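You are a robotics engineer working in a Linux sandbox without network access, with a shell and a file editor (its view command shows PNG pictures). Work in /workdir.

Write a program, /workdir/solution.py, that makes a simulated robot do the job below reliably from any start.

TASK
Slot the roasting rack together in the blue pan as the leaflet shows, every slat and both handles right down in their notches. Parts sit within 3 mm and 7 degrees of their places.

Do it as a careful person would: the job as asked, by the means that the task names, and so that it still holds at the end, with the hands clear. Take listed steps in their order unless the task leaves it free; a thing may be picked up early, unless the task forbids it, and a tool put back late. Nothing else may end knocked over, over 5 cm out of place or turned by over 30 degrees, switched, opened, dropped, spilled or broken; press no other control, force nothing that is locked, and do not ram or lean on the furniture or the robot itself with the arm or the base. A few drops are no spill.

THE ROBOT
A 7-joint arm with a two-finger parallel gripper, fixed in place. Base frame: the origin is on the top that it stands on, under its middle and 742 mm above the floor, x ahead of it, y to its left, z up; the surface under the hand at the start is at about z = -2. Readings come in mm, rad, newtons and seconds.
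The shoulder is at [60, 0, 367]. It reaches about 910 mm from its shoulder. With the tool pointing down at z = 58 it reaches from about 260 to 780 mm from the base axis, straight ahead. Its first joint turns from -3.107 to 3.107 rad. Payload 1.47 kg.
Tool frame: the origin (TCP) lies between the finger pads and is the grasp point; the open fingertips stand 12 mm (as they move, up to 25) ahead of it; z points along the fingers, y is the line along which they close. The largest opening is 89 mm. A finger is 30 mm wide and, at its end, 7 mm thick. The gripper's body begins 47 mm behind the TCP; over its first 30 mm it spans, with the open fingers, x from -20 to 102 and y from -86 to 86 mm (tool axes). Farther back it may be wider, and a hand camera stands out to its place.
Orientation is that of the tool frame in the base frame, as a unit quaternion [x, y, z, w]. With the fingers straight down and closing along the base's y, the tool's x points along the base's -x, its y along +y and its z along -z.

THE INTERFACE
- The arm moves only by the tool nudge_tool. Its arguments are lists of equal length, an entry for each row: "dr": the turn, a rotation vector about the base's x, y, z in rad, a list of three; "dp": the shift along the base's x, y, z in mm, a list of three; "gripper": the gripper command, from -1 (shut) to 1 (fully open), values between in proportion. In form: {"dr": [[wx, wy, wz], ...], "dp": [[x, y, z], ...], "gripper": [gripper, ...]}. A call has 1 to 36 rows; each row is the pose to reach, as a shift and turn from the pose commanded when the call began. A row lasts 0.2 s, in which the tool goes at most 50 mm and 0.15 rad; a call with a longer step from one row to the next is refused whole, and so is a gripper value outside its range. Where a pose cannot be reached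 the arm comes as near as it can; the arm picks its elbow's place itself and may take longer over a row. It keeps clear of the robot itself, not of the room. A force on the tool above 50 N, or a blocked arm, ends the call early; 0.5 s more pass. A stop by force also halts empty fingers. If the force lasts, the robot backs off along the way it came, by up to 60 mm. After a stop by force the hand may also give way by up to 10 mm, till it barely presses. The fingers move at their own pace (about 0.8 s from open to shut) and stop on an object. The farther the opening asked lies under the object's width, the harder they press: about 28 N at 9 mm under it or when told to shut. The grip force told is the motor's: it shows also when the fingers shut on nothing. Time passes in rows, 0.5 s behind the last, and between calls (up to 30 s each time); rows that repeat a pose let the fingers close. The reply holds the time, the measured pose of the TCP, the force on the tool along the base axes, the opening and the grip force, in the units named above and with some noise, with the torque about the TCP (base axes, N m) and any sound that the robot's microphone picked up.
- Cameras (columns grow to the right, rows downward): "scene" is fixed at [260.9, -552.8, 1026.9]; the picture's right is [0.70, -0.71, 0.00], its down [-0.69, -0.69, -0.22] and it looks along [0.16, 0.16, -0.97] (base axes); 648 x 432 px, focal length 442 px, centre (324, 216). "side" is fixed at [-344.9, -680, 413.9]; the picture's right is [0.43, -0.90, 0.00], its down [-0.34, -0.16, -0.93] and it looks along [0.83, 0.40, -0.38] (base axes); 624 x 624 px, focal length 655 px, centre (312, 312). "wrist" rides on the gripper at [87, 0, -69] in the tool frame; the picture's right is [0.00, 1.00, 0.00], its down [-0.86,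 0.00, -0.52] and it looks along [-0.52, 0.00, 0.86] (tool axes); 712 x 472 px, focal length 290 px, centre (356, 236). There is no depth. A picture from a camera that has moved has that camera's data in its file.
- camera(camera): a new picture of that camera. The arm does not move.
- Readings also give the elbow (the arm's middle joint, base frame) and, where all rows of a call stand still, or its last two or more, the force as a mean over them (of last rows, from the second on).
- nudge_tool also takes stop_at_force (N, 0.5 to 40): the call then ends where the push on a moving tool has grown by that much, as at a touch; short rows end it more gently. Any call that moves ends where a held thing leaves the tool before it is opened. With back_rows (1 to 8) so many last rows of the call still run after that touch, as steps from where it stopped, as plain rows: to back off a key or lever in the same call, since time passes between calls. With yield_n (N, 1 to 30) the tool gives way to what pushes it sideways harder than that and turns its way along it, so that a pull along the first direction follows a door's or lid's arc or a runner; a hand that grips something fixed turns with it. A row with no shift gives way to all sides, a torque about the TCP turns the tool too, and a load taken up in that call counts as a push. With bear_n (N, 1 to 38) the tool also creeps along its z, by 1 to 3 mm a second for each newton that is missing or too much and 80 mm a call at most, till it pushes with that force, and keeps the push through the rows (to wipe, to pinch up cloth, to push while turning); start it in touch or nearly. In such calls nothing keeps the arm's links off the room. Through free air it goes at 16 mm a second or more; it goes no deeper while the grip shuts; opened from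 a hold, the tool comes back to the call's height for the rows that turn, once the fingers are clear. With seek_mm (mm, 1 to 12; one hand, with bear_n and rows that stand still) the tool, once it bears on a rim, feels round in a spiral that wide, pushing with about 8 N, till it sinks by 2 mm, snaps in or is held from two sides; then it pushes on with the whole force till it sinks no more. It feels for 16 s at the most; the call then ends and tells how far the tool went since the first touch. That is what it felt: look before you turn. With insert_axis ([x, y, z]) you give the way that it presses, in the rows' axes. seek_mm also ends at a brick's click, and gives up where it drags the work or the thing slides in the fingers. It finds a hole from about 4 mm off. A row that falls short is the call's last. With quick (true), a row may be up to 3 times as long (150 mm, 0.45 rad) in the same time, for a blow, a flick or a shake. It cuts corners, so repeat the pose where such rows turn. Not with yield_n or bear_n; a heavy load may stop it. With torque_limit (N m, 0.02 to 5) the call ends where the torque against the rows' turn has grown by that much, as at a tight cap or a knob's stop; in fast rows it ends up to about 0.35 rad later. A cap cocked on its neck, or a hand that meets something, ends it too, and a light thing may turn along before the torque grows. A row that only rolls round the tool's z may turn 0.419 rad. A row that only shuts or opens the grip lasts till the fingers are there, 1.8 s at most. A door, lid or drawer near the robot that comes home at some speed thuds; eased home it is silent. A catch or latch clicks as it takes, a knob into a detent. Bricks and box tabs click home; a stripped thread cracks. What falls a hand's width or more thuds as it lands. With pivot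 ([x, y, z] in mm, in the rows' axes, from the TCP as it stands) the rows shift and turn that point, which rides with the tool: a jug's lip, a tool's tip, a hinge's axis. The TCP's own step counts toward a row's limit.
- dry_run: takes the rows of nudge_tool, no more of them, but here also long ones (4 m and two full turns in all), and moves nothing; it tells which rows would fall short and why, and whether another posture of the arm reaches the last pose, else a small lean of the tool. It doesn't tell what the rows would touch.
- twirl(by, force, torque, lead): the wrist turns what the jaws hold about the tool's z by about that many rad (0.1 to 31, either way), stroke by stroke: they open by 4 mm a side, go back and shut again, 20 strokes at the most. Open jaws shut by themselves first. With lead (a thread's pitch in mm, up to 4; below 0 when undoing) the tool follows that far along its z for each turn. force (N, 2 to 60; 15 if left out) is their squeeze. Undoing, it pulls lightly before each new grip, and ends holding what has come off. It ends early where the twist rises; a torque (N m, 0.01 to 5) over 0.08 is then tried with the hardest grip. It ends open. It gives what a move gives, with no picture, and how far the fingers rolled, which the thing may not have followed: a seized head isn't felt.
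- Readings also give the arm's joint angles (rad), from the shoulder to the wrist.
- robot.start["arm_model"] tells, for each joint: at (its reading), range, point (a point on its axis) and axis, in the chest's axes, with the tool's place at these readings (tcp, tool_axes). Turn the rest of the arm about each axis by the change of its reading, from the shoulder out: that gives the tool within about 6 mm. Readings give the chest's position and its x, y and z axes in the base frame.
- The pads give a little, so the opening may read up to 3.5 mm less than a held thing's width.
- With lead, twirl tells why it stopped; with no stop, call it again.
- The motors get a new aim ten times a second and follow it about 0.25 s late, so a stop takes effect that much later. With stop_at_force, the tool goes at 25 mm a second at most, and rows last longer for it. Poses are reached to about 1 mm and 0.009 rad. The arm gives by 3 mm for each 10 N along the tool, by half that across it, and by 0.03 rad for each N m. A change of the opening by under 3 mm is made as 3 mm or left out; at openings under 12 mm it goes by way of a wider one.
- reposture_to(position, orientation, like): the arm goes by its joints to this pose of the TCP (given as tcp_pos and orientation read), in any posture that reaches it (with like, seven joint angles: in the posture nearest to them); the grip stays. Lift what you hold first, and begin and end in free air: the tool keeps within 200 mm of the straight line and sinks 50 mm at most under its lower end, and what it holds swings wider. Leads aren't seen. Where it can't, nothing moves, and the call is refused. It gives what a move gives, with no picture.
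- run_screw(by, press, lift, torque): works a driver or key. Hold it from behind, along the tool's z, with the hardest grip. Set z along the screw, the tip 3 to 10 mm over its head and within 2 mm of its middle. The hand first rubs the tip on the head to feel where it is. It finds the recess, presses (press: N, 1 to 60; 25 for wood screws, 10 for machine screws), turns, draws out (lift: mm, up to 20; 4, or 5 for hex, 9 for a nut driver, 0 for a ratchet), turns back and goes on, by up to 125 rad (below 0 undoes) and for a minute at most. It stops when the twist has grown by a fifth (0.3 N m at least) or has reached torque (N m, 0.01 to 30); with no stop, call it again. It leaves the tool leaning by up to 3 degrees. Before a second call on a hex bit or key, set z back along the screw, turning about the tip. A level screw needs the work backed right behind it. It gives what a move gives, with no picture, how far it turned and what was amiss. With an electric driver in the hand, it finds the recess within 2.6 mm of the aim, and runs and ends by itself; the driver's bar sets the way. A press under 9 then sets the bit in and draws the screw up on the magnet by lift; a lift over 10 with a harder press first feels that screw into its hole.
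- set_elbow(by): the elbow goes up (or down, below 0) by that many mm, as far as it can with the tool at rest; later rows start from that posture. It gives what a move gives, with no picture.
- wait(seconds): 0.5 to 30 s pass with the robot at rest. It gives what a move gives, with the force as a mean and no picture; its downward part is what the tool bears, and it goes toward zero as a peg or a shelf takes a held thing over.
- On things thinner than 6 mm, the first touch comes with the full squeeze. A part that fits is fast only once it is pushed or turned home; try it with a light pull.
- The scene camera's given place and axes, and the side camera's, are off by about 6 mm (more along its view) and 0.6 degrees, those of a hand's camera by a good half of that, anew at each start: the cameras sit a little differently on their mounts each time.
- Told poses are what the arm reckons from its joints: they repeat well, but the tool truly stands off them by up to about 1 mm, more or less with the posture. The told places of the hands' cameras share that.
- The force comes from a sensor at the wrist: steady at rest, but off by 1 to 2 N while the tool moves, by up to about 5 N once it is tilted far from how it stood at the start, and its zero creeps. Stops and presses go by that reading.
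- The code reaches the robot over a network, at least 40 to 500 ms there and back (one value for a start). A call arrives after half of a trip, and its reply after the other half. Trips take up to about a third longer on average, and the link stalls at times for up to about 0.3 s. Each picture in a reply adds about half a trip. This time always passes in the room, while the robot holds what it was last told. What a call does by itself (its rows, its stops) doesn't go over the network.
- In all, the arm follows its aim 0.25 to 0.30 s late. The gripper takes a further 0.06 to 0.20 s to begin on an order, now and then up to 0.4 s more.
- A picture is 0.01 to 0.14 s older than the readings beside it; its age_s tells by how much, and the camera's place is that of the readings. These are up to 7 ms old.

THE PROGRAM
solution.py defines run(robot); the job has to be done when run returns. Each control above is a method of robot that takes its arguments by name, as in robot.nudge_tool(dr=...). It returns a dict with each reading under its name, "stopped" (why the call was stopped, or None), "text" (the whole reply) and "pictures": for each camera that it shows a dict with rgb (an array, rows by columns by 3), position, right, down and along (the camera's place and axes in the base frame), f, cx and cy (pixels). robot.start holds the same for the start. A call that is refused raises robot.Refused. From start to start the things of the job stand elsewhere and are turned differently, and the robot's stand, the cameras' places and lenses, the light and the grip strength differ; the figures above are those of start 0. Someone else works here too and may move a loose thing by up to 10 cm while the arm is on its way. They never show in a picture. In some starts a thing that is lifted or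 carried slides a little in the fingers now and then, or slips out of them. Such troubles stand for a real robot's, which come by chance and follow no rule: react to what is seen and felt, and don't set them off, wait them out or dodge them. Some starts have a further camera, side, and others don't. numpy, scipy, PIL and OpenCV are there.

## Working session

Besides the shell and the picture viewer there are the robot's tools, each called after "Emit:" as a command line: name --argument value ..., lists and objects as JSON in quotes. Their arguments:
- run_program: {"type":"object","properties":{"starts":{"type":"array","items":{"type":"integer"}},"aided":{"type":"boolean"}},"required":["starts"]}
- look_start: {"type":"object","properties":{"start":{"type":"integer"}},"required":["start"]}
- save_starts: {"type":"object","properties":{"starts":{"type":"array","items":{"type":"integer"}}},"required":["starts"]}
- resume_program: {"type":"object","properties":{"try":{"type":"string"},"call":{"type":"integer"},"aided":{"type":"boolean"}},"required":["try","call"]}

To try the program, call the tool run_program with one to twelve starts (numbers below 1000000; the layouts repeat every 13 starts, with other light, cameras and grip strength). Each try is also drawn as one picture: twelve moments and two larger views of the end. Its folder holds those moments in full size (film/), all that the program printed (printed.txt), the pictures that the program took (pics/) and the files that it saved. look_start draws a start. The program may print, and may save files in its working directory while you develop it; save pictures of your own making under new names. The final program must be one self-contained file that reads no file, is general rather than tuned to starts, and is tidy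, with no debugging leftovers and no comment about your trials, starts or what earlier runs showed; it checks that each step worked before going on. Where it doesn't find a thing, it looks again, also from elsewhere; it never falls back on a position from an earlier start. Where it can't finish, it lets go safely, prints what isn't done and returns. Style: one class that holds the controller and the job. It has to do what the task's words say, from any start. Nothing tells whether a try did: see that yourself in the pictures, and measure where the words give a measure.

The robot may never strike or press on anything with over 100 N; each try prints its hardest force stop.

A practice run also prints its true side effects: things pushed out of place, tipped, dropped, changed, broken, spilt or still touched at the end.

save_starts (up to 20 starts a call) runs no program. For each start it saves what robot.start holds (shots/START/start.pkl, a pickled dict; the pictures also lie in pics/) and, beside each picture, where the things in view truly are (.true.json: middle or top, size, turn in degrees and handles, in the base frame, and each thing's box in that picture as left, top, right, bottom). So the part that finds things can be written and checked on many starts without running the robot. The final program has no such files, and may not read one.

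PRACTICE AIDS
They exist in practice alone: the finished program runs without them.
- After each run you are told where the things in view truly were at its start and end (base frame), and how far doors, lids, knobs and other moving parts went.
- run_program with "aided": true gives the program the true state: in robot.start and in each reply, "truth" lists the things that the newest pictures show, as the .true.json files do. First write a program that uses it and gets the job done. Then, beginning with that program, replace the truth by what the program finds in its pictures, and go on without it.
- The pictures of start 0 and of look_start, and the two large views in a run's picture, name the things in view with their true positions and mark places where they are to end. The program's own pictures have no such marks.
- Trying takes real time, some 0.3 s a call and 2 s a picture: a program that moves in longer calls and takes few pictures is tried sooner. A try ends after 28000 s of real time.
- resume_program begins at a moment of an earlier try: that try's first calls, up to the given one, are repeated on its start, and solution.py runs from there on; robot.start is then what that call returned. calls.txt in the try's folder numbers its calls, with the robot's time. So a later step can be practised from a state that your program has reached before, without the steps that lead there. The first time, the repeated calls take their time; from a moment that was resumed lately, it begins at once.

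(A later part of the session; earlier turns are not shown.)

```bash
cd /workdir && sed -n 520,1030p sol.py
```

```text
            return False
        return True

    def trace(self, view, kind, pose, foot):
        """Finds an upright part near that pose by its steel edge against the wood. Tells how
        much farther its end is, how far it is to the left and how much it is turned."""
        xs = np.arange(-kind.half + 8, kind.half + 40, 0.5)
        xs = xs[np.abs(xs) > (72 if kind is HANDLE else 0)]
        ys = np.arange(-13, 13.1, 0.25)
        tops = foot + np.interp(np.abs(xs), (0, kind.half), kind.top)
        warmth = self.sample(view, "warm", self.world(pose, grid(xs, ys, tops)))
        wood = np.nanpercentile(warmth, 70)
        steel = np.clip(1.6 * (wood - warmth) / max(wood, 0.15) - 0.3, 0, 1)
        band = ndimage.uniform_filter1d(np.nan_to_num(steel), 13, axis=1)
        shifts, slopes = np.arange(-6, 6.01, 0.1), np.arange(-25, 26) * 0.001
        across = (shifts[:, None, None] + slopes[:, None] * xs - ys[0]) * 4
        along = np.broadcast_to(np.arange(len(xs)), across.shape)
        votes = ndimage.map_coordinates(ndimage.gaussian_filter1d(band, 2, axis=1),
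                                        [along, across], order=1)
        i, j = np.unravel_index(np.argmax(votes.mean(2) - 20 * slopes ** 2), votes.shape[:2])
        line, left, right = (ndimage.map_coordinates(band, [along[i, j], across[i, j] + aside], order=1)
                             for aside in (0, 20, -20))
        near = (xs > 72) & (xs < kind.half - 20)
        level = np.median(line[near])
        end = xs[np.argmax(np.cumsum((line - 0.45 * level) * (xs > 72)))] + 0.25
        self.note('trace', end - kind.half, shifts[i], np.degrees(slopes[j]), level, np.median(left[near]), np.median(right[near]))  # DEV
        if level < 0.3 + np.median(np.maximum(left, right)[near]):
            return None
        return np.array([end - kind.half, shifts[i], slopes[j]])

    def handle_lean(self, view, pose, foot):
        """How far a handle leans to the left of its bar at that pose. None if no red shows."""
        ys = np.arange(-20, 20.1, 0.25)
        points = self.world(pose, grid(np.arange(-10.0, 32.0, 2.0), ys, foot + RED_HEIGHT))
        colours = self.sample(view, "rgb", points)
        red = colours[..., 0] + 0.6 * colours[..., 2] - 2.15 * colours[..., 1] > 0
        rows = red[np.abs(red.sum(1) * 0.25 - HANDLE.thick) < 3]
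        if len(rows) < 5:
            return None
        return np.median(rows @ ys / rows.sum(1)) / (RED_HEIGHT - BAR_HEIGHT)

    def free_table(self):
        """A function that tells how far points are from whatever isn't open table."""
        cell = 4.0
        axis = np.arange(-1150, 1151, cell)
        points = grid(axis, axis, self.table)
        free = np.zeros(points.shape[:2], bool)
        for view in self.surveys:
            warmth = np.nan_to_num(self.sample(view, "warm", points))
            free |= warmth > max(0.12, 0.6 * np.nanpercentile(view.warm, 90))
        for thing in self.things:
            for pose in (thing.home, thing.pose):
                free |= (np.abs(relative(pose, points)[..., :2]) < np.add(thing.half, 14)).all(2)
        free = ndimage.binary_closing(ndimage.binary_opening(free), iterations=5)
        x, y = points[..., 0], points[..., 1]
        free &= ~((x > STAND[0]) & (x < STAND[1]) & (y > STAND[2]) & (y < STAND[3]))
        room = (ndimage.distance_transform_edt(free) - ndimage.distance_transform_edt(~free)) * cell
        room = ndimage.gaussian_filter(room, 1.0)
        return lambda spots: ndimage.map_coordinates(
            room, (spots[:, :2].T - axis[0]) / cell, order=1, mode="nearest")

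    # ---------------------------------------------------------------- getting to know the table

    def survey(self):
        """Finds the pan and the boards, the table's height and the hand camera's mount."""
        self.jaws = 0.0
        self.move(np.array([*self.aim[:2], max(self.aim[2], SURVEY_HEIGHT)]), dwell=4)
        self.discover([self.pan], SHOULDER, 850, [self.look("scene"), self.look()])
        for _ in range(3):
            if self.calibrate():
                break
        else:
            raise Unfinished("the pan's rim cannot be made out")
        self.surveys.append(self.look("scene"))
        self.discover(self.things[1:], self.pan.pose, 480, self.surveys[1:3], self.surveys[-1:])
        self.surveys += [self.inspect(board) for board in self.things[1:]]
        for thing in self.things:
            thing.home = thing.pose.copy()

    def discover(self, things, centre, span, *view_sets):
        """Searches the given views, and then new ones from all round, for unlocated things."""
        def more_views():
            yield from view_sets
            for angle in sorted((-1.5, -0.9, -0.3, 0.3, 0.9, 1.5),
                                key=lambda a: abs(a - bearing(self.aim) + 0.4)):
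                point = SHOULDER * [1, 1, 0] + heading(angle) * 520 + UP * (SURVEY_HEIGHT + 30)
                self.travel(point, upright(angle))
                yield [self.look("scene")]
                yield [self.look()]

        for views in more_views():
            for thing in things:
                if thing.pose is None:
                    full_turn = 2 * np.pi if thing is self.plate_board else np.pi
                    self.find(thing, views, centre, span, np.arange(0, full_turn, 0.06))
            missing = [thing.name for thing in things if thing.pose is None]
            if not missing:
                return
        raise Unfinished("not found: " + ", ".join(missing))

    def calibrate(self):
        """Sees the pan from three sides and touches its floor. False if that doesn't agree."""
        yaw = bearing(self.pan.pose)
        point = within([*self.pan.pose[:2], SURVEY_HEIGHT], 300.0, 660.0)
        twist = lean_and_twist(self.aim, self.aim_rot)[1]
        self.travel(point, upright(yaw - 0.7 * twist))
        self.unwind(point, upright(yaw))
        views = [self.look()]
        if not self.find_again(self.pan, views[0]):
            self.pan.pose = None
            self.discover([self.pan], SHOULDER, 850, views)
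            return False
        for side in (yaw + np.pi / 2, yaw - np.pi / 2):
            point = self.world([*self.pan.pose[:2], side], [70, 0, CARRY_HEIGHT])
            self.travel(within(point, *EASY_REACH), upright(side))
            views.append(self.look())
        self.surveys = views
        if not self.fit_rim(views, (22, 12, 5, 2), calibrate=True):
            return False
        floor = within(self.world(self.pan.pose, [0, 0, PAN_FLOOR + FINGERTIP]), *EASY_REACH)
        self.travel(floor + UP * 75, self.aim_rot)
        self.move(floor + UP * 16, step=5, stop_at_force=8)
        touched = self.table + self.lower_to(floor[2] - 20, 4) - 20
        self.move(floor + UP * 100)
        self.note('touched', touched, self.table)  # DEV
        return (abs(touched - self.table) < 18
                and self.fit_rim(views, (4, 2), calibrate=True, touched=touched))

    # ---------------------------------------------------------------- sliding things into reach

    def work_points(self, thing):
        """Where the hand still has to go on a thing, in the thing's frame."""
        if thing is self.pan:
            points = [seat.at for seat in self.seats if not seat.done]
        else:
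            points = [(0, slot.y, 0) for slot in thing.slots if slot.kind]
        return np.reshape(points, (-1, 3))

    def out_of_reach(self, thing, pose):
        spread = radius(placed(pose, self.work_points(thing)))
        return np.maximum(0, np.maximum(EASY_REACH[0] - spread, spread - EASY_REACH[1]))

    def plan_shifts(self):
        """The smallest shifts over open table that bring all work into easy reach."""
        room = self.free_table()
        rims = [placed(thing.pose, outline(thing.half, 9)[0]) for thing in self.things]
        couples = [(0, 1), (0, 2), (1, 2)]

        def faults(values):
            shifts = np.pad(values.reshape(3, 2), ((0, 0), (0, 1)))
            poses = [thing.pose + shift for thing, shift in zip(self.things, shifts)]
            rows = [0.03 * values]
            for thing, pose, rim, shift in zip(self.things, poses, rims, shifts):
                rows.append(self.out_of_reach(thing, pose))
                rows += [0.4 * np.maximum(0, 12 - room(rim + s * shift)) for s in (0.5, 1.0)]
                if thing is not self.pan:
                    along, across, _ = np.abs(shift @ turn(UP * pose[2]))
                    rows.append([0.05 * along, 0.5 * max(0, along - 0.2 * across)])
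            rows.append([max(0, 14 - gap_between(poses[a], self.things[a].half,
                                                 poses[b], self.things[b].half))
                         for a, b in couples])
            return np.concatenate(rows)

        return least_squares(faults, np.full(6, 0.1), x_scale=50.0).x.reshape(3, 2)

    def bring_into_reach(self):
        for _ in range(3):
            if all(self.out_of_reach(t, t.pose).max(initial=0) < 12 for t in self.things):
                return
            shifts = self.plan_shifts()
            self.note('plan', shifts.ravel())  # DEV
            self.rearrange([(thing, thing.pose + [*shift, 0])
                            for thing, shift in zip(self.things, shifts)], 7.0)

    def rearrange(self, goals, tolerance):
        """Slides things to their goals, always that one first which has the most room."""
        def room_at_goal(entry):
            thing, goal = entry
            return min(gap_between(goal, thing.half, other.pose, other.half)
                       for other in self.things if other is not thing)

        while goals:
            goals = sorted(goals, key=room_at_goal)
            thing, goal = goals.pop()
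            if np.linalg.norm((goal - thing.pose)[:2]) > tolerance:
                self.inspect(thing)
            for _ in range(4):
                if np.linalg.norm((goal - thing.pose)[:2]) <= tolerance:
                    break
                if not self.slide(thing, goal):
                    break
                self.inspect(thing)

    def holds_on(self, thing):
        """Places to take a thing by: (point between the pads, its depth along the tool, the
        tool's yaw, thickness, opening, the tool's axis to lean about, reluctance)."""
        holds = []
        if thing is self.pan:
            slats_in = self.seats[2].done
            for side in (-1, 1):
                holds.append(([side * 143.5, 0, 20], FINGERTIP, np.pi / 2, 4.0, 22.0, None, 0))
                if not slats_in:
                    holds.append(([0, side * 121.0, 20], FINGERTIP, 0.0, 4.0, 22.0, None, 0))
            if slats_in:
                holds.append(([0, 0, LOWEST_SEAT + 10], FINGERTIP, 0.0, 3.0, 14.0, None, 45))
            return holds
        for slot in thing.slots:
            if slot.kind is HANDLE:
                holds.append(([0, slot.y, BOARD_TOP + RED_HEIGHT], 10.0, 0.0, 14.0, 36.0, 0, 40))
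            elif slot.kind:
                holds.append(([0, slot.y, BOARD_TOP + slot.kind.grip], 0.0, 0.0, 3.0,
                              slot.kind.jaws, None, 0))
        if not holds:
            holds = [([side * BLOCK_AT, slot.y, BOARD_TOP + 2], FINGERTIP, np.pi / 2, 14.0, 34.0,
                      1, 0) for slot in thing.slots for side in (-1, 1)]
        return holds

    def clear_of_rack(self, point, rot):
        """Whether the camera and the back of the hand keep off the rack in the pan."""
        bulges = np.array([(x, y, z) for x, z in ((102, -47), (60, -47), (-40, -77), (-75, -77))
                           for y in (-20, 20)])
        spots = relative(self.pan.pose, point + bulges @ rot.T - UP * self.table)
        return not (np.abs(spots) < [125, 115, 125]).all(1).any()

    def plan_slide(self, thing, goal):
        """The hold that takes a thing farthest toward its goal, with the least leverage."""
        change = np.array([*(goal - thing.pose)[:2], wrap(goal[2] - thing.pose[2])])
        length = np.linalg.norm(change[:2])
        way = change * [1, 1, 0] / length
        poses = []
        for share in np.linspace(0, 1, int(length / 4) + 2):
            pose = thing.pose + share * change
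            if any(gap_between(pose, thing.half, other.pose, other.half)
                   < min(2, gap_between(thing.pose, thing.half, other.pose, other.half)) - 4
                   for other in self.things if other is not thing):
                break
            poses.append(pose)
        plans = []
        for spot, depth, yaw, thick, jaws, hinge, reluctance in self.holds_on(thing):
            lever = placed((0, 0, thing.pose[2]), spot)
            effort = reluctance + abs(np.cross(way, lever)[2]) - 0.1 * way @ lever
            leans = [0.0] if hinge is None else np.arange(-7, 8) * 0.075
            for flip, lean in ((flip, lean) for flip in (0, np.pi) for lean in leans):
                tilt = turn(np.eye(3)[hinge or 0] * lean)
                raised = np.add(spot, UP * 15 * abs(np.sin(lean)) * (hinge == 1))
                path = []
                for pose in poses:
                    rot = upright(pose[2] + yaw + flip) @ tilt
                    point = self.world(pose, raised) - depth * rot[:, 2]
                    if not (reachable(point, rot) and (hinge != 1 or self.clear_of_rack(point, rot))):
                        break
                    path.append((point, rot))
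                if len(path) > 1:
                    cost = (20 * (len(poses) - len(path)) + effort + 250 * abs(lean)
                            + 8 * abs(lean_and_twist(*path[0])[1]))
                    plans.append(SimpleNamespace(cost=cost, start=path[0], end=path[-1], jaws=jaws,
                                                 thick=thick, pose=poses[len(path) - 1]))
        return min(plans, key=lambda plan: plan.cost, default=None)

    def slide(self, thing, goal):
        """Takes hold of a thing and slides it over the table. False if there is no way to."""
        plan = self.plan_slide(thing, goal)
        if plan is None:
            return False
        point, rot = plan.start
        self.note('slide', thing.name, point, plan.end[0], lean_and_twist(point, rot), plan.thick)  # DEV
        self.jaws = plan.jaws
        self.travel(point - 55 * rot[:, 2], rot)
        self.move(point - 30 * rot[:, 2], rot)
        if not self.move(point, step=5, stop_at_force=8):
            self.set_jaws(0.0)
            self.note('hold', self.reading['opening'], self.reading['ft_force'])  # DEV
            if self.grips(plan.thick):
                end, end_rot = plan.end
                beyond = 4 * (end - point) / np.linalg.norm(end - point)
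                if not self.move(end + beyond, end_rot, step=5, stop_at_force=35):
                    thing.pose = plan.pose
                self.note('slid', self.reading['opening'], self.reading['ft_force'], self.reading['torque'], self.tool()[0] - end)  # DEV
                self.move(np.array([*self.tool()[0][:2], self.aim[2]]) - beyond / 4)
                self.note('relaxed', self.reading['ft_force'], self.tool()[0] - end)  # DEV
            self.set_jaws(plan.jaws)
        self.move(self.aim - 55 * self.aim_rot[:, 2], step=20)
        return True

    # ---------------------------------------------------------------- handling the parts

    def overhang(self, kind):
        """How far from its middle a part is taken, so that its end lies under the camera."""
        return min(kind.half + 1 - self.camera_ahead(), {"handle": 22.0, "slat": 32.0, "plate": 0.0}[kind.name])

    def grip_pose(self, kind, pose, foot):
        return self.world(pose, [self.overhang(kind), 0, foot + kind.grip]), upright(pose[2])

    def facing(self, kind, pose, foot):
        """The part's pose, turned end for end if the arm can take it better that way."""
        def effort(choice):
            point, rot = self.grip_pose(kind, choice, foot)
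            strain = max(0, radius(point) - EASY_REACH[1] - 15) / 5
            return 10 * (not reachable(point, rot)) + strain + abs(lean_and_twist(point, rot)[1])

        return min((pose, pose + [0, 0, np.pi]), key=effort)

    def slot_pose(self, board, slot, kind):
        middle = placed(board.pose, [0, slot.y, 0])
        return self.facing(kind, np.array([*middle[:2], board.pose[2]]), BOARD_TOP)

    def seat_pose(self, seat):
        middle = placed(self.pan.pose, seat.at)
        return self.facing(seat.kind, np.array([*middle[:2], self.pan.pose[2] + seat.yaw]),
                           seat.at[2])

    def sight_part(self, board, slot):
        """Hovers over a part on its board till the picture shows it right under the hand."""
        kind = slot.kind
        for _ in range(5):
            self.bring_into_reach()
            expected = self.slot_pose(board, slot, kind)
            point, rot = self.grip_pose(kind, expected, BOARD_TOP)
            if not reachable(point, rot):
                raise Unfinished("a %s is out of reach" % kind.name)
            self.jaws = kind.jaws
            ahead = kind.half + 5 - self.camera_ahead() - self.overhang(kind)
            self.travel(point + UP * 65 + ahead * rot[:, 0], rot)
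            view = self.look()
            if not self.find_again(board, view):
                self.inspect(board)
                continue
            pose = self.slot_pose(board, slot, kind)
            if np.linalg.norm((pose - expected)[:2]) > 5 or abs(wrap(pose[2] - expected[2])) > 0.05:
                continue
            pose = self.trace_on_board(view, kind, pose)
            if pose is None:
                self.inspect(board)
                continue
            if kind is HANDLE:
                lean = self.handle_lean(view, pose, BOARD_TOP) or 0.0
                self.note('lean', np.degrees(lean))  # DEV
                pose[:2] = placed(pose, [0, -16 * lean, 0])[:2]
            return pose
        raise Unfinished("a %s cannot be made out on its board" % kind.name)

    def pick(self, kind):
        """Lifts the farthest part of that kind out of its board."""
        board = self.slat_board if kind is SLAT else self.plate_board
        slot = max((slot for slot in board.slots if slot.kind is kind),
                   key=lambda slot: radius(placed(board.pose, [0, slot.y, 0])))
        for _ in range(4):
            point, rot = self.grip_pose(kind, self.sight_part(board, slot), BOARD_TOP)
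            self.move(point + UP * (kind.crown + FINGERTIP - kind.grip + 12), rot, step=20)
            if not self.move(point, step=5, stop_at_force=8):
                self.set_jaws(0.0)
                self.note('grip', self.reading['opening'], self.reading['ft_force'], self.tool()[0] - point)  # DEV
                if self.grips(kind.thick):
                    depth = self.tool()[0][2] - self.table - BOARD_TOP
                    self.look()  # DEV
                    self.move(point + UP * 25, step=6)
                    if self.grips(kind.thick):
                        slot.kind = None
                        self.held = SimpleNamespace(kind=kind, board=board, slot=slot, offset=np.array(
                            [-self.overhang(kind), 0, depth]))
                        return
                self.set_jaws(kind.jaws)
            self.move(point + UP * 65, step=20)
        raise Unfinished("a %s could not be picked up" % kind.name)

    def check_held(self):
        if not self.grips(self.held.kind.thick):
            name, self.held = self.held.kind.name, None
            raise Unfinished("a %s slipped out of the fingers" % name)

    def carrying_pose(self, pose, foot):
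        """The tool's pose that puts the held part at that pose and height."""
        rot = upright(pose[2])
        return self.world(pose, [0, 0, foot]) - rot @ self.held.offset, rot

    def line_up(self, seat):
        """Carries the part in over the rim to its seat, and measures on the way where the pan
        is and where the part sits in the fingers."""
        kind = seat.kind
        for _ in range(4):
            pose, before = self.seat_pose(seat), self.pan.pose
            point, rot = self.carrying_pose(pose, seat.at[2] + 50)
            at_rim = RIM_HALF[kind is PLATE] - self.camera_ahead() + self.held.offset[0]
            views = []
            for ahead in (at_rim + 34, at_rim - 8, at_rim - 30):
                spot = point + ahead * rot[:, 0]
                if np.linalg.norm((spot - self.aim)[:2]) < 90:
                    self.move(np.array([*self.aim[:2], spot[2]]), step=10)
                    self.move(spot, rot, step=25, dwell=1)
                else:
                    self.travel(spot, rot)
                self.check_held()
                views.append(self.look())
            if not self.fit_rim(views[1:], (5, 2)):
                self.inspect(self.pan)
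                continue
            sighting = self.trace_in_hand(views)
            if sighting and np.linalg.norm((self.pan.pose - before)[:2]) < 8:
                end, aside, _ = sighting
                self.held.offset[:2] = end - kind.half, aside
                return
        raise Unfinished("a %s cannot be lined up with the pan" % seat.kind.name)

    def ease_in(self, height, tare):
        """Presses the held part down toward that TCP height, giving way to whatever pushes it
        aside. Tells how far above it stays."""
        kind = self.held.kind
        gaps = [self.tool()[0][2] - height]
        for _ in range(16):
            self.move(np.array([*self.aim[:2], height + max(gaps[-1] - 4.0, -2.0)]), dwell=2)
            strain = np.array([*self.reading["ft_force"], *self.reading["torque"]]) - tare
            gaps.append(self.tool()[0][2] - height)
            self.note('ease', gaps[-1], strain[:3] @ self.aim_rot, strain[3:] @ self.aim_rot)  # DEV
            if gaps[-1] < 0.8 or (len(gaps) > 3 and gaps[-4] - gaps[-1] < 1.0):
                break
            give = np.clip(0.3 * strain[:3] * [1, 1, 0], -0.8, 0.8)
            twist = np.clip(GIVE_TURN * strain[5], -0.006, 0.006)
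            lever = 1000 * strain[3:] @ self.aim_rot[:, 1] / max(strain[2], 0.1)
            if kind is PLATE and gaps[-1] > 5 and strain[2] > 0.7 and abs(lever) > 50:
                shove = -np.sign(lever) * self.aim_rot[:, 0]
                self.note('!! shove', lever)  # DEV
                self.move(self.aim + 3 * shove, step=1.0)
                give = -shove
            if np.linalg.norm(give) > 0.2 or abs(twist) > 0.002:
                self.move(self.aim + give, turn(UP * twist) @ self.aim_rot)
        return gaps[-1]

    def insert(self, seat):
        """Lowers the held part into its joints and lets go once it is well in."""
        kind = seat.kind
        for dither in ((0, 0), (0, 0)):
            self.line_up(seat)
            point, rot = self.carrying_pose(self.seat_pose(seat), seat.at[2])
            point = point + rot @ [*dither, 0]
            self.move(np.array([*point[:2], self.aim[2]]), rot)
            self.move(point + UP * (kind.entry + 6), step=10, dwell=1)
            spot, spot_rot = self.tool()
            self.move(self.aim + (point - spot) * [1, 1, 0] - UP * 2,
                      turn(0.7 * turn_between(spot_rot, rot)) @ self.aim_rot, dwell=2)
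            tare = np.array([*self.reading["ft_force"], *self.reading["torque"]])
            self.note('hover', self.tool()[0] - point, np.degrees(turn_between(rot, self.tool()[1])))  # DEV
            self.check_held()
            if self.ease_in(point[2], tare) < 6.0:
                self.let_go(kind)
                return
        raise Unfinished("a %s does not go into its place" % kind.name)

    def let_go(self, kind):
        self.move(np.array([*self.aim[:2], self.tool()[0][2] - 0.7]))
        self.set_jaws(kind.thick + 11)
        self.held = None
        self.move(self.aim + UP * (kind.crown + FINGERTIP - kind.grip + 12), step=12)

    def press_home(self, seat):
        """Presses on the part's middle with shut fingers, and tells how high it stands."""
        pose = self.seat_pose(seat)
        crown = self.world(pose, [0, 3.5, seat.at[2] + seat.kind.crown + FINGERTIP])
        self.jaws = 0.0
        self.move(crown + UP * 10, upright(pose[2]), dwell=2)
        gap = self.lower_to(crown[2] - 4, 4 if seat.kind is HANDLE else 10) - 4
        self.note('pressed', gap)  # DEV
        self.move(crown + UP * 12, step=10)
        return gap

    def stands_upright(self, seat):
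        """Whether a seated handle stands straight, as seen from above."""
        pose = self.seat_pose(seat)
        spot = self.world(pose, [RIM_HALF[0] - 10 - self.camera_ahead(), 0, 160])
        self.jaws = HANDLE.jaws
        self.travel(spot, upright(pose[2]), height=0.0)
        view = self.look()
        self.fit_rim([view], (6, 2))
        lean = self.handle_lean(view, self.seat_pose(seat), seat.at[2])
        self.note('upright', lean if lean is None else np.degrees(lean))  # DEV
        return lean is not None and abs(lean) < 0.05

    def fit_part(self, seat):
        self.pick(seat.kind)
        self.insert(seat)
        if abs(self.press_home(seat)) > 2.0:
            raise Unfinished("a %s is not right down in its place" % seat.kind.name)
        if seat.kind is HANDLE:
            self.stands_upright(seat)
        seat.done = True

    # ---------------------------------------------------------------- the job

    def build(self):
        self.survey()
        self.bring_into_reach()
        for seat in self.seats:
            self.fit_part(seat)
        self.rearrange([(thing, thing.home) for thing in self.things], 12.0)

    def withdraw(self):
        self.move(np.array([*self.aim[:2], max(self.aim[2], self.table + CARRY_HEIGHT)]))

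    def run(self):
        try:
            self.build()
            print("The rack is slotted together.")
        except (Unfinished, self.robot.Refused) as trouble:
            missing = [seat.kind.name for seat in self.seats if not seat.done]
            print("Not done: %s. Still to go in: %s." % (trouble, ", ".join(missing) or "nothing"))
        self.withdraw()


def run(robot):
    RackBuilder(robot).run()
```

```bash
cd /workdir && cat dev/wrap.py dev/mk.py dev/ed.py dev/off.py dev/show.py dev/tr.py; cat dev/p.py
```

```text
# ======================= development wrapper =======================
import pickle, sys, time, traceback, base64, zlib, copy
np.set_printoptions(suppress=True, precision=2, linewidth=200)
RESUME = None
ENTRY = None


class Dev(RackBuilder):
    def __init__(self, robot):
        self.log, self.shots, self.states, self.calls = [], [], [], 0
        outer = self
        self.truths = []

        class Spy:
            start, Refused = robot.start, robot.Refused

            def __getattr__(self, name):
                def call(**k):
                    outer.calls += 1
                    r = getattr(robot, name)(**k)
                    outer.last_reply = r
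                    outer.watch(r)
                    return r
                return call
        super().__init__(Spy())
        self.t0 = time.process_time()

    def note(self, *words):
        def f(w):
            if isinstance(w, (float, np.floating)):
                return '%.2f' % w
            if isinstance(w, (list, tuple)):
                return '[' + ' '.join(f(x) for x in w) + ']'
            if isinstance(w, np.ndarray):
                return f(w.tolist())
            return str(w)
        self.log.append('%4d %6.1f ' % (self.calls, self.reading.get('clock', 0)) + ' '.join(f(w) for w in words))
        with open('log.txt', 'a') as o:
            o.write(self.log[-1] + '\n')

    def watch(self, r):
        T = r.get('truth')
        if not T or 'tcp_pos' not in r:
            return
        self.truths.append((self.calls, r['tcp_pos'], r['orientation'], r['opening'], r['ft_force'], r['torque'], T))
        if getattr(self, 'held', None):
            tcp = np.array(r['tcp_pos']); rot = Rotation.from_quat(r['orientation']).as_matrix()
            c = [t for t in T if t['name'].endswith(self.held.kind.name)]
            if c:
                t = min(c, key=lambda t: np.linalg.norm((np.array(t['centre']) - tcp) @ rot * [.3, 1, 1]))
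                rel = np.array([*((np.array(t['centre']) - tcp) @ rot), t['tilt']])
                old = getattr(self.held, 'rel', None)
                if old is None or np.abs(rel - old).max() > 1.6:
                    self.held.rel = rel
                    self.note('TRUE in hand' if old is None else 'TRUE SHIFT', rel, r['opening'])

    def truly(self, seat):
        T = self.truths[-1][-1] if self.truths else None
        pans = [t for t in T or [] if 'pan' in t['name']]
        if pans:
            want = self.world(self.pan.pose, seat.at + UP * {'plate': 33, 'slat': 11, 'handle': 32.5}[seat.kind.name])
            t = min(T, key=lambda t: np.linalg.norm(t['centre'] - want))
            self.note('TRUE seat', (t['centre'] - want) @ turn(UP * (self.pan.pose[2] + seat.yaw)), t['tilt'], 'pan', pans[0]['centre'][:2] - self.pan.pose[:2])

    def state(self):
        skip = ('robot', 'log', 'shots', 'states', 'calls', 'last_reply', 'reading', 'surveys', 't0', 'room', 'truths')
        return pickle.dumps({k: v for k, v in self.__dict__.items() if k not in skip})

    def look(self, camera='wrist'):
        view = super().look(camera)
        r = self.last_reply
        pic = dict(r['pictures'][camera])
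        pic['rgb'] = cv2.imencode('.png', np.asarray(pic['rgb']))[1]
        tag = sys._getframe(1).f_code.co_name
        self.note('LOOK', len(self.shots), tag, camera)
        self.shots.append(dict(tag=tag, cam=camera, pic=pic, last={k: v for k, v in self.reading.items() if k != 'pictures'},
                               truth=r.get('truth'), state=self.state(), call=self.calls))
        return view

    def fit_part(self, seat):
        self.note('=== PART', self.seats.index(seat) if False else [s is seat for s in self.seats].index(True), seat.kind.name)
        self.states.append((self.calls, self.state()))
        try:
            return super().fit_part(seat)
        finally:
            self.truly(seat)

    def rearrange(self, *a, **k):
        self.note('=== REARRANGE')
        self.states.append((self.calls, self.state()))
        return super().rearrange(*a, **k)

    def restore(self, blob):
        self.__dict__.update(pickle.loads(blob))
        kinds = {k.name: k for k in (PLATE, SLAT, HANDLE)}
        for o in self.seats + self.slat_board.slots + self.plate_board.slots + [self.held]:
            for key, val in (vars(o).items() if o else ()):
                if getattr(val, 'name', None) in kinds:
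                    setattr(o, key, kinds[val.name])

    def survey(self):
        if RESUME is None:
            return super().survey()
        self.restore(zlib.decompress(base64.b64decode(RESUME)))


def run(robot):
    d = Dev(robot)
    try:
        if ENTRY:
            ENTRY(d)
        else:
            d.run()
    except Exception:
        d.note(traceback.format_exc())
        print(traceback.format_exc()[-900:])
    print('calls', d.calls, 'clock', d.reading.get('clock'), 'cpu %.0f' % (time.process_time() - d.t0),
          '|', '; '.join(l[12:] for l in d.log if '!!' in l)[:700])
    pickle.dump(d.shots, open('shots.pkl', 'wb'))
    pickle.dump(d.states, open('states.pkl', 'wb'))
    pickle.dump(d.truths, open('truths.pkl', 'wb'))
"""python3 dev/mk.py [run_dir call] [extra.py]: builds solution.py = sol.py + wrapper"""
import sys,pickle,base64,zlib
s=open('/workdir/sol.py').read()+open('/workdir/dev/wrap.py').read()
a=sys.argv[1:]
extra=[x for x in a if x.endswith('.py')]; a=[x for x in a if not x.endswith('.py')]
if a:
    st=dict(pickle.load(open(a[0]+'/states.pkl','rb')))
    st.update({x['call']:x['state'] for x in pickle.load(open(a[0]+'/shots.pkl','rb')) if x['call'] not in st})
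    s=s.replace('RESUME = None','RESUME = %r'%base64.b64encode(zlib.compress(st[int(a[1])])))
for x in extra: s+='\n'+open(x).read()
open('/workdir/solution.py','w').write(s)
compile(s,'solution.py','exec')
import re
P='/workdir/sol.py'
def src(): return open(P).read()
def rep(a,b,n=1):
    s=src(); assert s.count(a)>=1,a; assert n==0 or s.count(a)==n,(s.count(a),a); open(P,'w').write(s.replace(a,b))
def meth(name,new):
    """replace method `name` with the text new ('' deletes)"""
    s=src(); m=re.search(r'^    def %s\(.*?(?=^    def |^    @|^    # ---|^\S|\Z)'%name,s,re.S|re.M); assert m,name
    tail='\n\n' if s[m.end():].startswith('    ') else '\n\n\n'
    open(P,'w').write(s[:m.start()]+(new.strip('\n')+tail if new else '')+s[m.end():])
import sys,time,glob,json; sys.path.insert(0,'/workdir')
from geo import pickle,np,cv2,sheet
import sol
from sol import *
np.set_printoptions(suppress=True,precision=3,linewidth=170)
START0=pickle.load(open('/workdir/shots/0/start.pkl','rb'))
class Fake:
    def __init__(s,start): s.start=start
def builder(reading,loud=True):
    b=RackBuilder(Fake(reading if 'pictures' in reading else START0)); b.reading=reading
    if loud: b.note=lambda *a:print('   ',*[round(float(x),2) if isinstance(x,(float,np.floating)) else x for x in a])
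    return b
def vw(b,s):
    b.reading=s['last']; return b.view_of(s['pic'],s['cam'])
def load(run):
    S=pickle.load(open(glob.glob(f'/workdir/runs/{run}*')[0]+'/shots.pkl','rb'))
    for s in S:
        if s['pic']['rgb'].ndim<3: s['pic']['rgb']=cv2.imdecode(s['pic']['rgb'],1)
    return S
def at(s,loud=True):
    """builder in the state in which the shot was taken, and the view"""
    b=builder(s['last'],loud); b.__dict__.update(pickle.loads(s['state']))
    kinds={k.name:k for k in (PLATE,SLAT,HANDLE)}
    for o in b.seats+b.slat_board.slots+b.plate_board.slots+[b.held]:
        for key,val in (vars(o).items() if o else ()):
            if getattr(val,'name',None) in kinds: setattr(o,key,kinds[val.name])
    return b,vw(b,s)
"""python3 dev/show.py run cols scale idx..."""
from off import *
S=load(sys.argv[1]); ims=[]
for i in sys.argv[4:]:
    s=S[int(i)]; b,v=at(s,False); im=s['pic']['rgb'].copy()
    im=(255*(im/255.)**0.8).astype(np.uint8)
    m=np.isnan(v.warm).astype(np.uint8); cs,_=cv2.findContours(m,cv2.RETR_LIST,cv2.CHAIN_APPROX_NONE); cv2.drawContours(im,cs,-1,(0,255,0),1)
    cv2.putText(im,'%s %s'%(i,s['tag']),(5,20),0,0.6,(255,255,0),2); ims.append(im)
sheet(ims,int(sys.argv[2]),'v/a.png',float(sys.argv[3]))
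"""python3 dev/tr.py run from to kind: true pose of nearest part in tool frame per call"""
from off import *
T=pickle.load(open(glob.glob(f'runs/{sys.argv[1]}*')[0]+'/truths.pkl','rb'))
for c,tcp,q,op,f,tq,tr in T:
    if not int(sys.argv[2])<=c<=int(sys.argv[3]): continue
    rot=Rotation.from_quat(q).as_matrix(); tcp=np.array(tcp)
    ps=[t for t in tr if t['name'].endswith(sys.argv[4])]
    if not ps: continue
    t=min(ps,key=lambda t:np.linalg.norm((t['centre']-tcp)@rot*[.3,1,1]))
    pan=[p for p in tr if 'pan' in p['name']]
    rp=((np.array(t['centre'])-pan[0]['centre'])@rot).round(1)[:2] if pan else ''
    print(c,tcp.round(1),op,((t['centre']-tcp)@rot).round(1),t['tilt'],t['foot_top_z'],rp,(f@rot).round(1),(tq@rot).round(3))
from ed import *
rep('''def wrap(angle):''','''class Slipped(Unfinished):
    """The held part has left the fingers."""


def wrap(angle):''')
rep('''            if not self.reading["stopped"]:
                self.aim, self.aim_rot = rows[-1]
''','''            if self.held and not self.grips(self.held.thick):
                self.aim, self.aim_rot = self.tool()
                self.held = None
                raise Slipped("a part slipped out of the fingers")
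            if not self.reading["stopped"]:
                self.aim, self.aim_rot = rows[-1]
''')
meth('strip','')
meth('trace_on_board','''
    def trace(self, view, kind, pose, foot):
        """Finds an upright part near that pose by its steel edge against the wood. Tells how
        much farther its end is, how far it is to the left and how much it is turned."""
        xs = np.arange(-kind.half + 8, kind.half + 40, 0.5)
        xs = xs[np.abs(xs) > (72 if kind is HANDLE else 0)]
        ys = np.arange(-13, 13.1, 0.25)
        tops = foot + np.interp(np.abs(xs), (0, kind.half), kind.top)
        warmth = self.sample(view, "warm", self.world(pose, grid(xs, ys, tops)))
        wood = np.nanpercentile(warmth, 70)
        steel = np.clip(1.6 * (wood - warmth) / max(wood, 0.15) - 0.3, 0, 1)
        band = ndimage.uniform_filter1d(np.nan_to_num(steel), 13, axis=1)
        shifts, slopes = np.arange(-6, 6.01, 0.1), np.arange(-25, 26) * 0.001
        across = (shifts[:, None, None] + slopes[:, None] * xs - ys[0]) * 4
        along = np.broadcast_to(np.arange(len(xs)), across.shape)
        votes = ndimage.map_coordinates(ndimage.gaussian_filter1d(band, 2, axis=1),
                                        [along, across], order=1)
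        i, j = np.unravel_index(np.argmax(votes.mean(2) - 20 * slopes ** 2), votes.shape[:2])
        line, left, right = (ndimage.map_coordinates(band, [along[i, j], across[i, j] + aside], order=1)
                             for aside in (0, 20, -20))
        near = (xs > 72) & (xs < kind.half - 20)
        level = np.median(line[near])
        end = xs[np.argmax(np.cumsum((line - 0.45 * level) * (xs > 72)))] + 0.25
        self.note('trace', end - kind.half, shifts[i], np.degrees(slopes[j]), level, np.median(left[near]), np.median(right[near]))  # DEV
        if level < 0.3 + np.median(np.maximum(left, right)[near]):
            return None
        return np.array([end - kind.half, shifts[i], slopes[j]])
''')
meth('trace_in_hand','')
rep('''def relative(''','''def shifted(pose, change):
    """A pose moved and turned in its own frame."""
    return np.array([*placed(pose, [change[0], change[1], 0.0])[:2], pose[2] + change[2]])


def relative(''')
rep('''        finger = ((-1, 27), (10, 27), (20, -16), (20, -47), (-1, -47))
        link = ((0, -20), (20, -20), (45, -35), (58, -52), (0, -52))
''','''        finger = ((-1, 27), (10, 27), (20, -16), (20, -22), (-1, -16))
        link = ((3, -15), (20, -20), (45, -35), (58, -52), (3, -52))
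''')
```

View /workdir/start0/pics/000_scene.png

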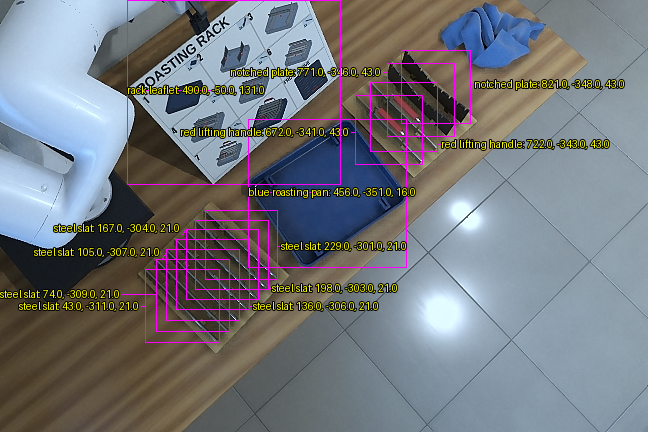

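```bash
cd /workdir && python3 - <<'E'
import re
s=open('dev/sol_v2.py').read()
for n in ('strip','trace_on_board','trace_in_hand'):
    m=re.search(r'^    def %s\(.*?(?=^    def )'%n,s,re.S|re.M); print(m.group(0))
E
sed -n 1,140p runs/009_start8/log.txt | cut -c1-150
```

```text
    def strip(self, view, cue, kind, pose, foot, xs, ys):
        """A cue along a part's upper edge and beside it, indexed [x, y]."""
        tops = np.interp(np.abs(xs), (0, kind.half), kind.top)
        return self.sample(view, cue, self.world(pose, grid(xs, ys, foot + tops)))


    def trace_on_board(self, view, kind, pose):
        """Corrects a part's pose by its steel edge against the wood. None if it isn't there."""
        xs = np.arange(-kind.half + 25, kind.half + 28, 0.5)
        xs = xs[(np.abs(xs) > 72) | (kind is not HANDLE)]
        ys = np.arange(-13, 13.1, 0.25)
        warmth = self.strip(view, "warm", kind, pose, BOARD_TOP, xs, ys)
        wood = np.nanpercentile(warmth, 70)
        steel = np.clip(1.6 * (wood - warmth) / max(wood, 0.15) - 0.3, 0, 1)
        band = ndimage.uniform_filter1d(np.nan_to_num(steel), 12, axis=1)
        shifts, slopes = np.arange(-6, 6.01, 0.1), np.arange(-12, 13) * 0.002
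        across = (shifts[:, None, None] + slopes[:, None] * xs - ys[0]) * 4
        along = np.broadcast_to(np.arange(len(xs)), across.shape)
        votes = ndimage.map_coordinates(ndimage.gaussian_filter1d(band, 2, axis=1),
                                        [along, across + 0.5], order=1)
        i, j = np.unravel_index(np.argmax(votes.mean(2) - 20 * slopes ** 2), votes.shape[:2])
        line = votes[i, j]
        level = np.median(line[(xs > 72) & (xs < kind.half - 12)])
        end = xs[np.argmax(np.cumsum((line - 0.45 * level) * (xs > 72)))]
        self.note('trace', end - kind.half, shifts[i], np.degrees(slopes[j]), level)  # DEV
        if level < 0.3 or abs(end - kind.half) > 25:
            return None
        return np.array([*placed(pose, [end - kind.half, shifts[i], 0])[:2], pose[2] + slopes[j]])


    def trace_in_hand(self, views):
        """Where the held part's end is in the tool frame, and how thick it looks there. The
        part is what stays the same while the background moves. None if that doesn't show."""
        kind, offset = self.held.kind, self.held.offset
        xs = self.camera_ahead() + np.arange(-32, 14, 0.2)
        ys = np.arange(-10, 10.01, 0.1)
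        zs = offset[2] - np.interp(xs - offset[0], (0, kind.half), kind.top)
        colours = np.stack([self.sample(view, "rgb", view.tool[0] + grid(xs, ys, zs) @ view.tool[1].T)
                            for view in views], axis=2)
        shown = np.isfinite(colours).all((1, 2, 3))
        xs, colours = xs[shown], ndimage.gaussian_filter(colours[shown], (1, 1, 0, 0))
        change = (colours - colours.mean(2, keepdims=True)).reshape(len(xs), len(ys), -1)
        behind = np.median(change, axis=1)
        strength = (behind ** 2).sum(1)
        cover = 1 - np.einsum("xyc,xc->xy", change, behind) / (strength[:, None] + 1e-6)
        cover = np.clip(cover, -0.3, 1.3)
        weight = strength / (strength + 300)
        section = weight @ cover
        middle = peak(ndimage.uniform_filter1d(ndimage.uniform_filter1d(section, 31), 15))
        if not 35 <= middle <= len(ys) - 36:
            return None
        column = int(round(middle))
        gain = np.cumsum(weight * (2 * cover[:, column - 8:column + 9].mean(1) - 1)) * 0.2
        last = peak(gain)
        section = weight[:max(int(last) - 10, 1)] @ cover[:max(int(last) - 10, 1), column - 35:column + 36]
        low, high = section[[*range(10), *range(-10, 0)]].mean(), section[27:44].mean()
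        width = 0.1 * np.clip(2 * (section - low) / (high - low + 1e-9) - 0.5, 0, 1).sum()
        end, aside = xs[0] + 0.2 * last + 0.1, ys[0] + 0.1 * middle
        self.note('inhand', end - offset[0] - kind.half, aside, width, gain.max(), gain.max() - gain[-1])  # DEV
        if kind is PLATE:
            return offset[0] + kind.half, aside, width
        if gain.max() < 4 or gain.max() - gain[-1] < 1:
            return None
        return end, aside, width


   2    1.8 LOOK 0 survey scene
   3    1.8 LOOK 1 survey wrist
   3    1.8 find pan [212.00 -387.00 1.50] 0.95
   4    4.3 unwind [-1.19 -0.19 -0.01 2.19 -0.00 1.14 1.39] 0.08
   6    6.7 LOOK 2 calibrate wrist
   6    6.7 find pan [200.00 -386.00 1.47] 1.00
   8   10.1 LOOK 3 calibrate wrist
  10   16.3 LOOK 4 calibrate wrist
  10   16.3 rim [205.96 -386.86 1.47 -6.29 -0.78 -0.43 1.69 0.00 -0.01 0.01] [161 83] 248 0.11
  15   26.1 touched -2.40 -6.29
  15   26.1 rim [205.97 -386.87 1.47 -2.40 -0.76 1.59 -1.66 0.00 -0.01 0.01] [161 83] 248 0.11
  16   26.1 LOOK 5 survey scene
  16   26.1 find slat board [201.97 -678.87 3.01] 0.77
  16   26.1 find plate board [316.97 -99.87 6.18] 0.76
  18   34.0 LOOK 6 inspect wrist
  18   34.0 find slat board [203.97 -679.87 3.01] 0.97
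  20   37.9 LOOK 7 inspect wrist
  20   37.9 find plate board [314.97 -94.87 6.17] 0.87
  20   37.9 plan [45.23 78.21 -6.20 93.35 6.01 52.88]
  20   37.9 === REARRANGE
  22   39.5 LOOK 8 inspect wrist
  22   39.5 find plate board [315.97 -94.87 6.18] 0.86
  22   39.5 slide plate board [323.69 -20.27 53.60] [329.45 32.52 53.60] [[0.00 -0.00 0.00] 0.03] 3.00
  26   45.9 hold 2.60 [-1.60 0.20 4.50]
  27   49.0 slid 2.60 [-1.30 -5.90 0.20] [-0.22 -0.02 -0.08] [0.75 1.88 0.10]
  28   49.8 relaxed [0.20 0.10 0.30] [0.75 1.08 0.10]
  32   54.2 LOOK 9 inspect wrist
  32   54.2 find plate board [320.98 -41.00 6.16] 0.90
  34   57.7 LOOK 10 inspect wrist
  34   57.7 find pan [207.97 -384.87 1.46] 1.00
  34   57.7 rim [206.59 -386.46 1.47 -3.01] [39 60] 99 0.08
  34   57.7 slide pan [220.73 -243.66 41.60] [265.34 -165.86 41.60] [[0.00 -0.00 0.00] -0.89] 4.00
  38   66.1 hold 2.60 [-0.60 -0.20 0.50]
  39   70.5 slid 3.30 [-2.30 -4.50 0.50] [-0.08 0.12 -0.36] [0.36 0.86 -0.60]
  40   71.4 relaxed [2.00 2.20 0.60] [0.06 0.66 -0.60]
  44   77.7 LOOK 11 inspect wrist
  44   77.7 find pan [245.20 -304.66 1.44] 1.00
  44   77.7 rim [243.27 -306.21 1.45 -3.08] [38 60] 98 0.07
  44   77.7 slide pan [363.32 -321.34 41.60] [371.61 -320.59 41.60] [[0.00 -0.00 0.00] 0.88] 4.00
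  48   84.3 hold 2.60 [-0.50 -0.10 0.80]
  49   85.5 slid 2.60 [-6.80 0.50 1.90] [0.15 0.07 -0.12] [-0.51 -0.31 -0.80]
  50   86.4 relaxed [1.00 0.50 0.20] [-0.81 -0.31 -0.80]
  54   90.9 LOOK 12 inspect wrist
  54   90.9 find pan [249.20 -304.66 1.46] 1.00
  54   90.9 rim [250.37 -306.47 1.45 -2.80] [38 60] 98 0.09
  56   94.7 LOOK 13 inspect wrist
  56   94.7 find slat board [203.97 -680.87 3.01] 0.96
  56   94.7 slide slat board [203.97 -680.87 38.60] [197.77 -586.52 38.60] [[0.00 -0.00 0.00] -1.23] 3.00
  60  100.9 hold 3.30 [0.00 0.20 0.20]
  61  105.5 slid 3.30 [0.40 -7.10 -0.90] [-0.10 0.01 0.06] [-0.67 0.02 2.60]
  62  106.3 relaxed [-0.40 -0.20 -0.80] [-0.37 -0.58 -0.50]
  66  110.5 LOOK 14 inspect wrist
  66  110.5 find slat board [200.77 -587.52 3.00] 0.97
  66  110.5 === PART 0 plate
  68  114.8 LOOK 15 sight_part wrist
  68  114.8 find plate board [318.98 -40.00 6.15] 0.93
  68  114.8 trace 0.00 -1.20 0.34 0.97
  71  120.7 grip 2.60 [0.00 1.80 0.80] [0.22 -0.25 -0.20]
  72  120.7 LOOK 16 pick wrist
  74  122.5 TRUE in hand [1.09 0.03 11.30 0.00] 2.60
  75  125.6 LOOK 17 line_up wrist
  78  127.9 LOOK 18 line_up wrist
  81  130.0 LOOK 19 line_up wrist
  81  130.0 rim [248.69 -306.52 1.45 -3.28] [52 34] 88 0.17
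  81  130.0 inhand -11.91 1.03 3.24 29.10 0.00
  84  133.8 hover [0.23 0.14 23.10] [0.11 -0.01 -0.08]
  85  135.0 ease 19.20 [0.62 0.13 -0.60] [-0.02 -0.08 0.01]
  86  135.0 TRUE SHIFT [1.78 -0.49 10.90 3.00] 2.60
  86  136.2 ease 15.50 [0.93 0.20 -1.80] [0.00 -0.14 0.05]
  86  136.2 !! shove -78.58
  89  138.3 TRUE SHIFT [2.54 -0.39 11.09 5.00] 3.30
  89  139.6 ease 12.70 [-2.90 1.05 -5.40] [-0.02 -0.18 0.10]
  91  141.7 ease 10.80 [-0.93 -0.18 -6.30] [0.05 -0.15 0.09]
  93  143.7 ease 10.80 [-2.44 -0.99 -11.90] [0.10 -0.10 0.11]
  95  145.8 ease 10.80 [-1.39 -0.62 -10.70] [0.09 -0.03 0.06]
  97  147.9 ease 10.80 [0.05 0.41 -10.20] [0.07 -0.13 -0.13]
 100  151.0 LOOK 20 line_up wrist
 103  153.4 LOOK 21 line_up wrist
 106  155.4 LOOK 22 line_up wrist
 106  155.4 rim [248.61 -306.81 1.45 -3.01] [48 35] 85 0.15
 106  155.4 inhand -11.91 0.30 2.95 31.61 0.00
 109  159.1 hover [-0.29 -0.04 23.10] [0.01 0.23 0.02]
 110  160.4 ease 19.40 [-0.09 0.11 -0.10] [0.02 0.01 0.00]
 111  161.6 ease 15.60 [0.00 0.00 0.00] [-0.01 0.00 0.00]
 112  162.8 ease 11.50 [-0.09 0.11 0.10] [0.05 0.02 -0.02]
 113  164.1 ease 8.60 [1.54 0.34 -3.70] [0.03 -0.03 -0.04]
 115  164.9 TRUE SHIFT [2.03 0.52 10.71 3.00] 3.30
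 115  166.2 ease 4.30 [-0.73 0.70 -1.70] [-0.01 0.09 -0.09]
 117  167.0 TRUE SHIFT [1.81 0.35 10.81 1.00] 3.30
 117  168.3 ease 0.40 [-0.37 0.35 -1.30] [0.02 0.10 -0.07]
 123  176.6 pressed 0.30
 124  177.6 TRUE seat [-2.39 0.27 -0.60] 0 pan [2.39 -0.19]
 124  177.6 === PART 1 plate
 126  180.3 LOOK 23 sight_part wrist
 126  180.3 find plate board [318.98 -40.00 6.15] 0.94
 126  180.3 trace 0.00 -1.50 0.11 0.95
 129  185.4 grip 3.30 [0.90 0.40 0.20] [-0.20 0.51 -0.20]
 130  185.4 LOOK 24 pick wrist
 132  187.3 TRUE in hand [1.63 -0.18 10.41 0.00] 2.60
 133  191.5 LOOK 25 line_up wrist
 136  193.8 LOOK 26 line_up wrist
 139  195.9 LOOK 27 line_up wrist
 139  195.9 rim [250.17 -307.68 1.45 -2.49] [56 35] 94 0.18
 139  195.9 inhand -11.91 0.94 3.49 25.81 0.00
 142  199.6 hover [-0.50 -0.33 22.70] [-0.22 0.13 0.05]
 143  200.8 ease 18.50 [-0.07 -0.60 0.10] [0.02 -0.04 -0.06]
 144  202.3 ease 14.60 [-0.40 0.05 -0.30] [0.04 0.02 -0.23]
 146  204.3 ease 10.60 [-0.22 -0.18 0.00] [-0.02 -0.05 -0.18]
 148  206.4 ease 6.20 [0.19 -0.12 0.40] [-0.01 -0.04 -0.00]
 149  207.7 ease 2.40 [-0.02 -0.20 0.50] [-0.03 -0.01 -0.01]
 150  208.9 ease -0.10 [0.13 -0.51 -3.80] [-0.03 -0.19 0.01]
 156  217.7 pressed 0.10
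 157  218.7 TRUE seat [-1.98 -1.25 -0.60] 1 pan [0.83 0.68]
 157  218.7 === PART 2 slat
 159  221.8 LOOK 28 sight_part wrist
 159  221.8 find slat board [201.77 -589.52 3.00] 0.83
 159  221.8 trace 0.00 0.90 0.00 0.99
 162  226.4 grip 3.30 [0.10 1.20 0.80] [0.40 0.38 -0.30]
 163  226.4 LOOK 29 pick wrist
 165  228.3 TRUE in hand [-27.51 -0.14 18.00 0.00] 2.60
 166  232.5 LOOK 30 line_up wrist
 169  234.8 LOOK 31 line_up wrist
 172  236.8 LOOK 32 line_up wrist
 172  236.8 rim [250.34 -306.35 1.45 -2.92] [30 103] 136 0.21
 172  236.8 inhand -0.32 0.94 3.59 20.69 10.35
 175  240.5 hover [0.00 0.29 21.50] [0.00 0.00 -0.01]
 176  241.8 ease 17.50 [-0.08 0.21 0.10] [0.04 0.01 0.00]
 177  243.0 ease 13.60 [0.02 0.20 -0.10] [0.05 0.01 0.00]
 178  244.2 ease 9.60 [0.02 0.20 0.00] [0.03 -0.02 -0.02]
 179  245.5 ease 5.30 [-0.26 0.33 0.20] [0.04 0.01 -0.07]
 181  247.6 ease 1.10 [0.13 0.29 0.10] [0.03 -0.02 -0.07]
 183  249.7 ease 0.00 [-0.25 1.34 -5.50] [-0.04 -0.15 -0.07]
 188  256.4 pressed -0.70
 189  257.5 TRUE seat [-0.57 -0.73 -0.60] 0 pan [0.66 -0.65]
 189  257.5 === PART 3 slat
 191  261.5 LOOK 33 sight_part wrist
 191  261.5 find slat board [200.77 -589.52 3.00] 0.87
 191  261.5 trace 0.00 1.00 -0.11 0.99
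 194  266.1 grip 3.30 [0.20 1.30 0.50] [-0.18 0.55 -0.40]
 195  266.1 LOOK 34 pick wrist
```

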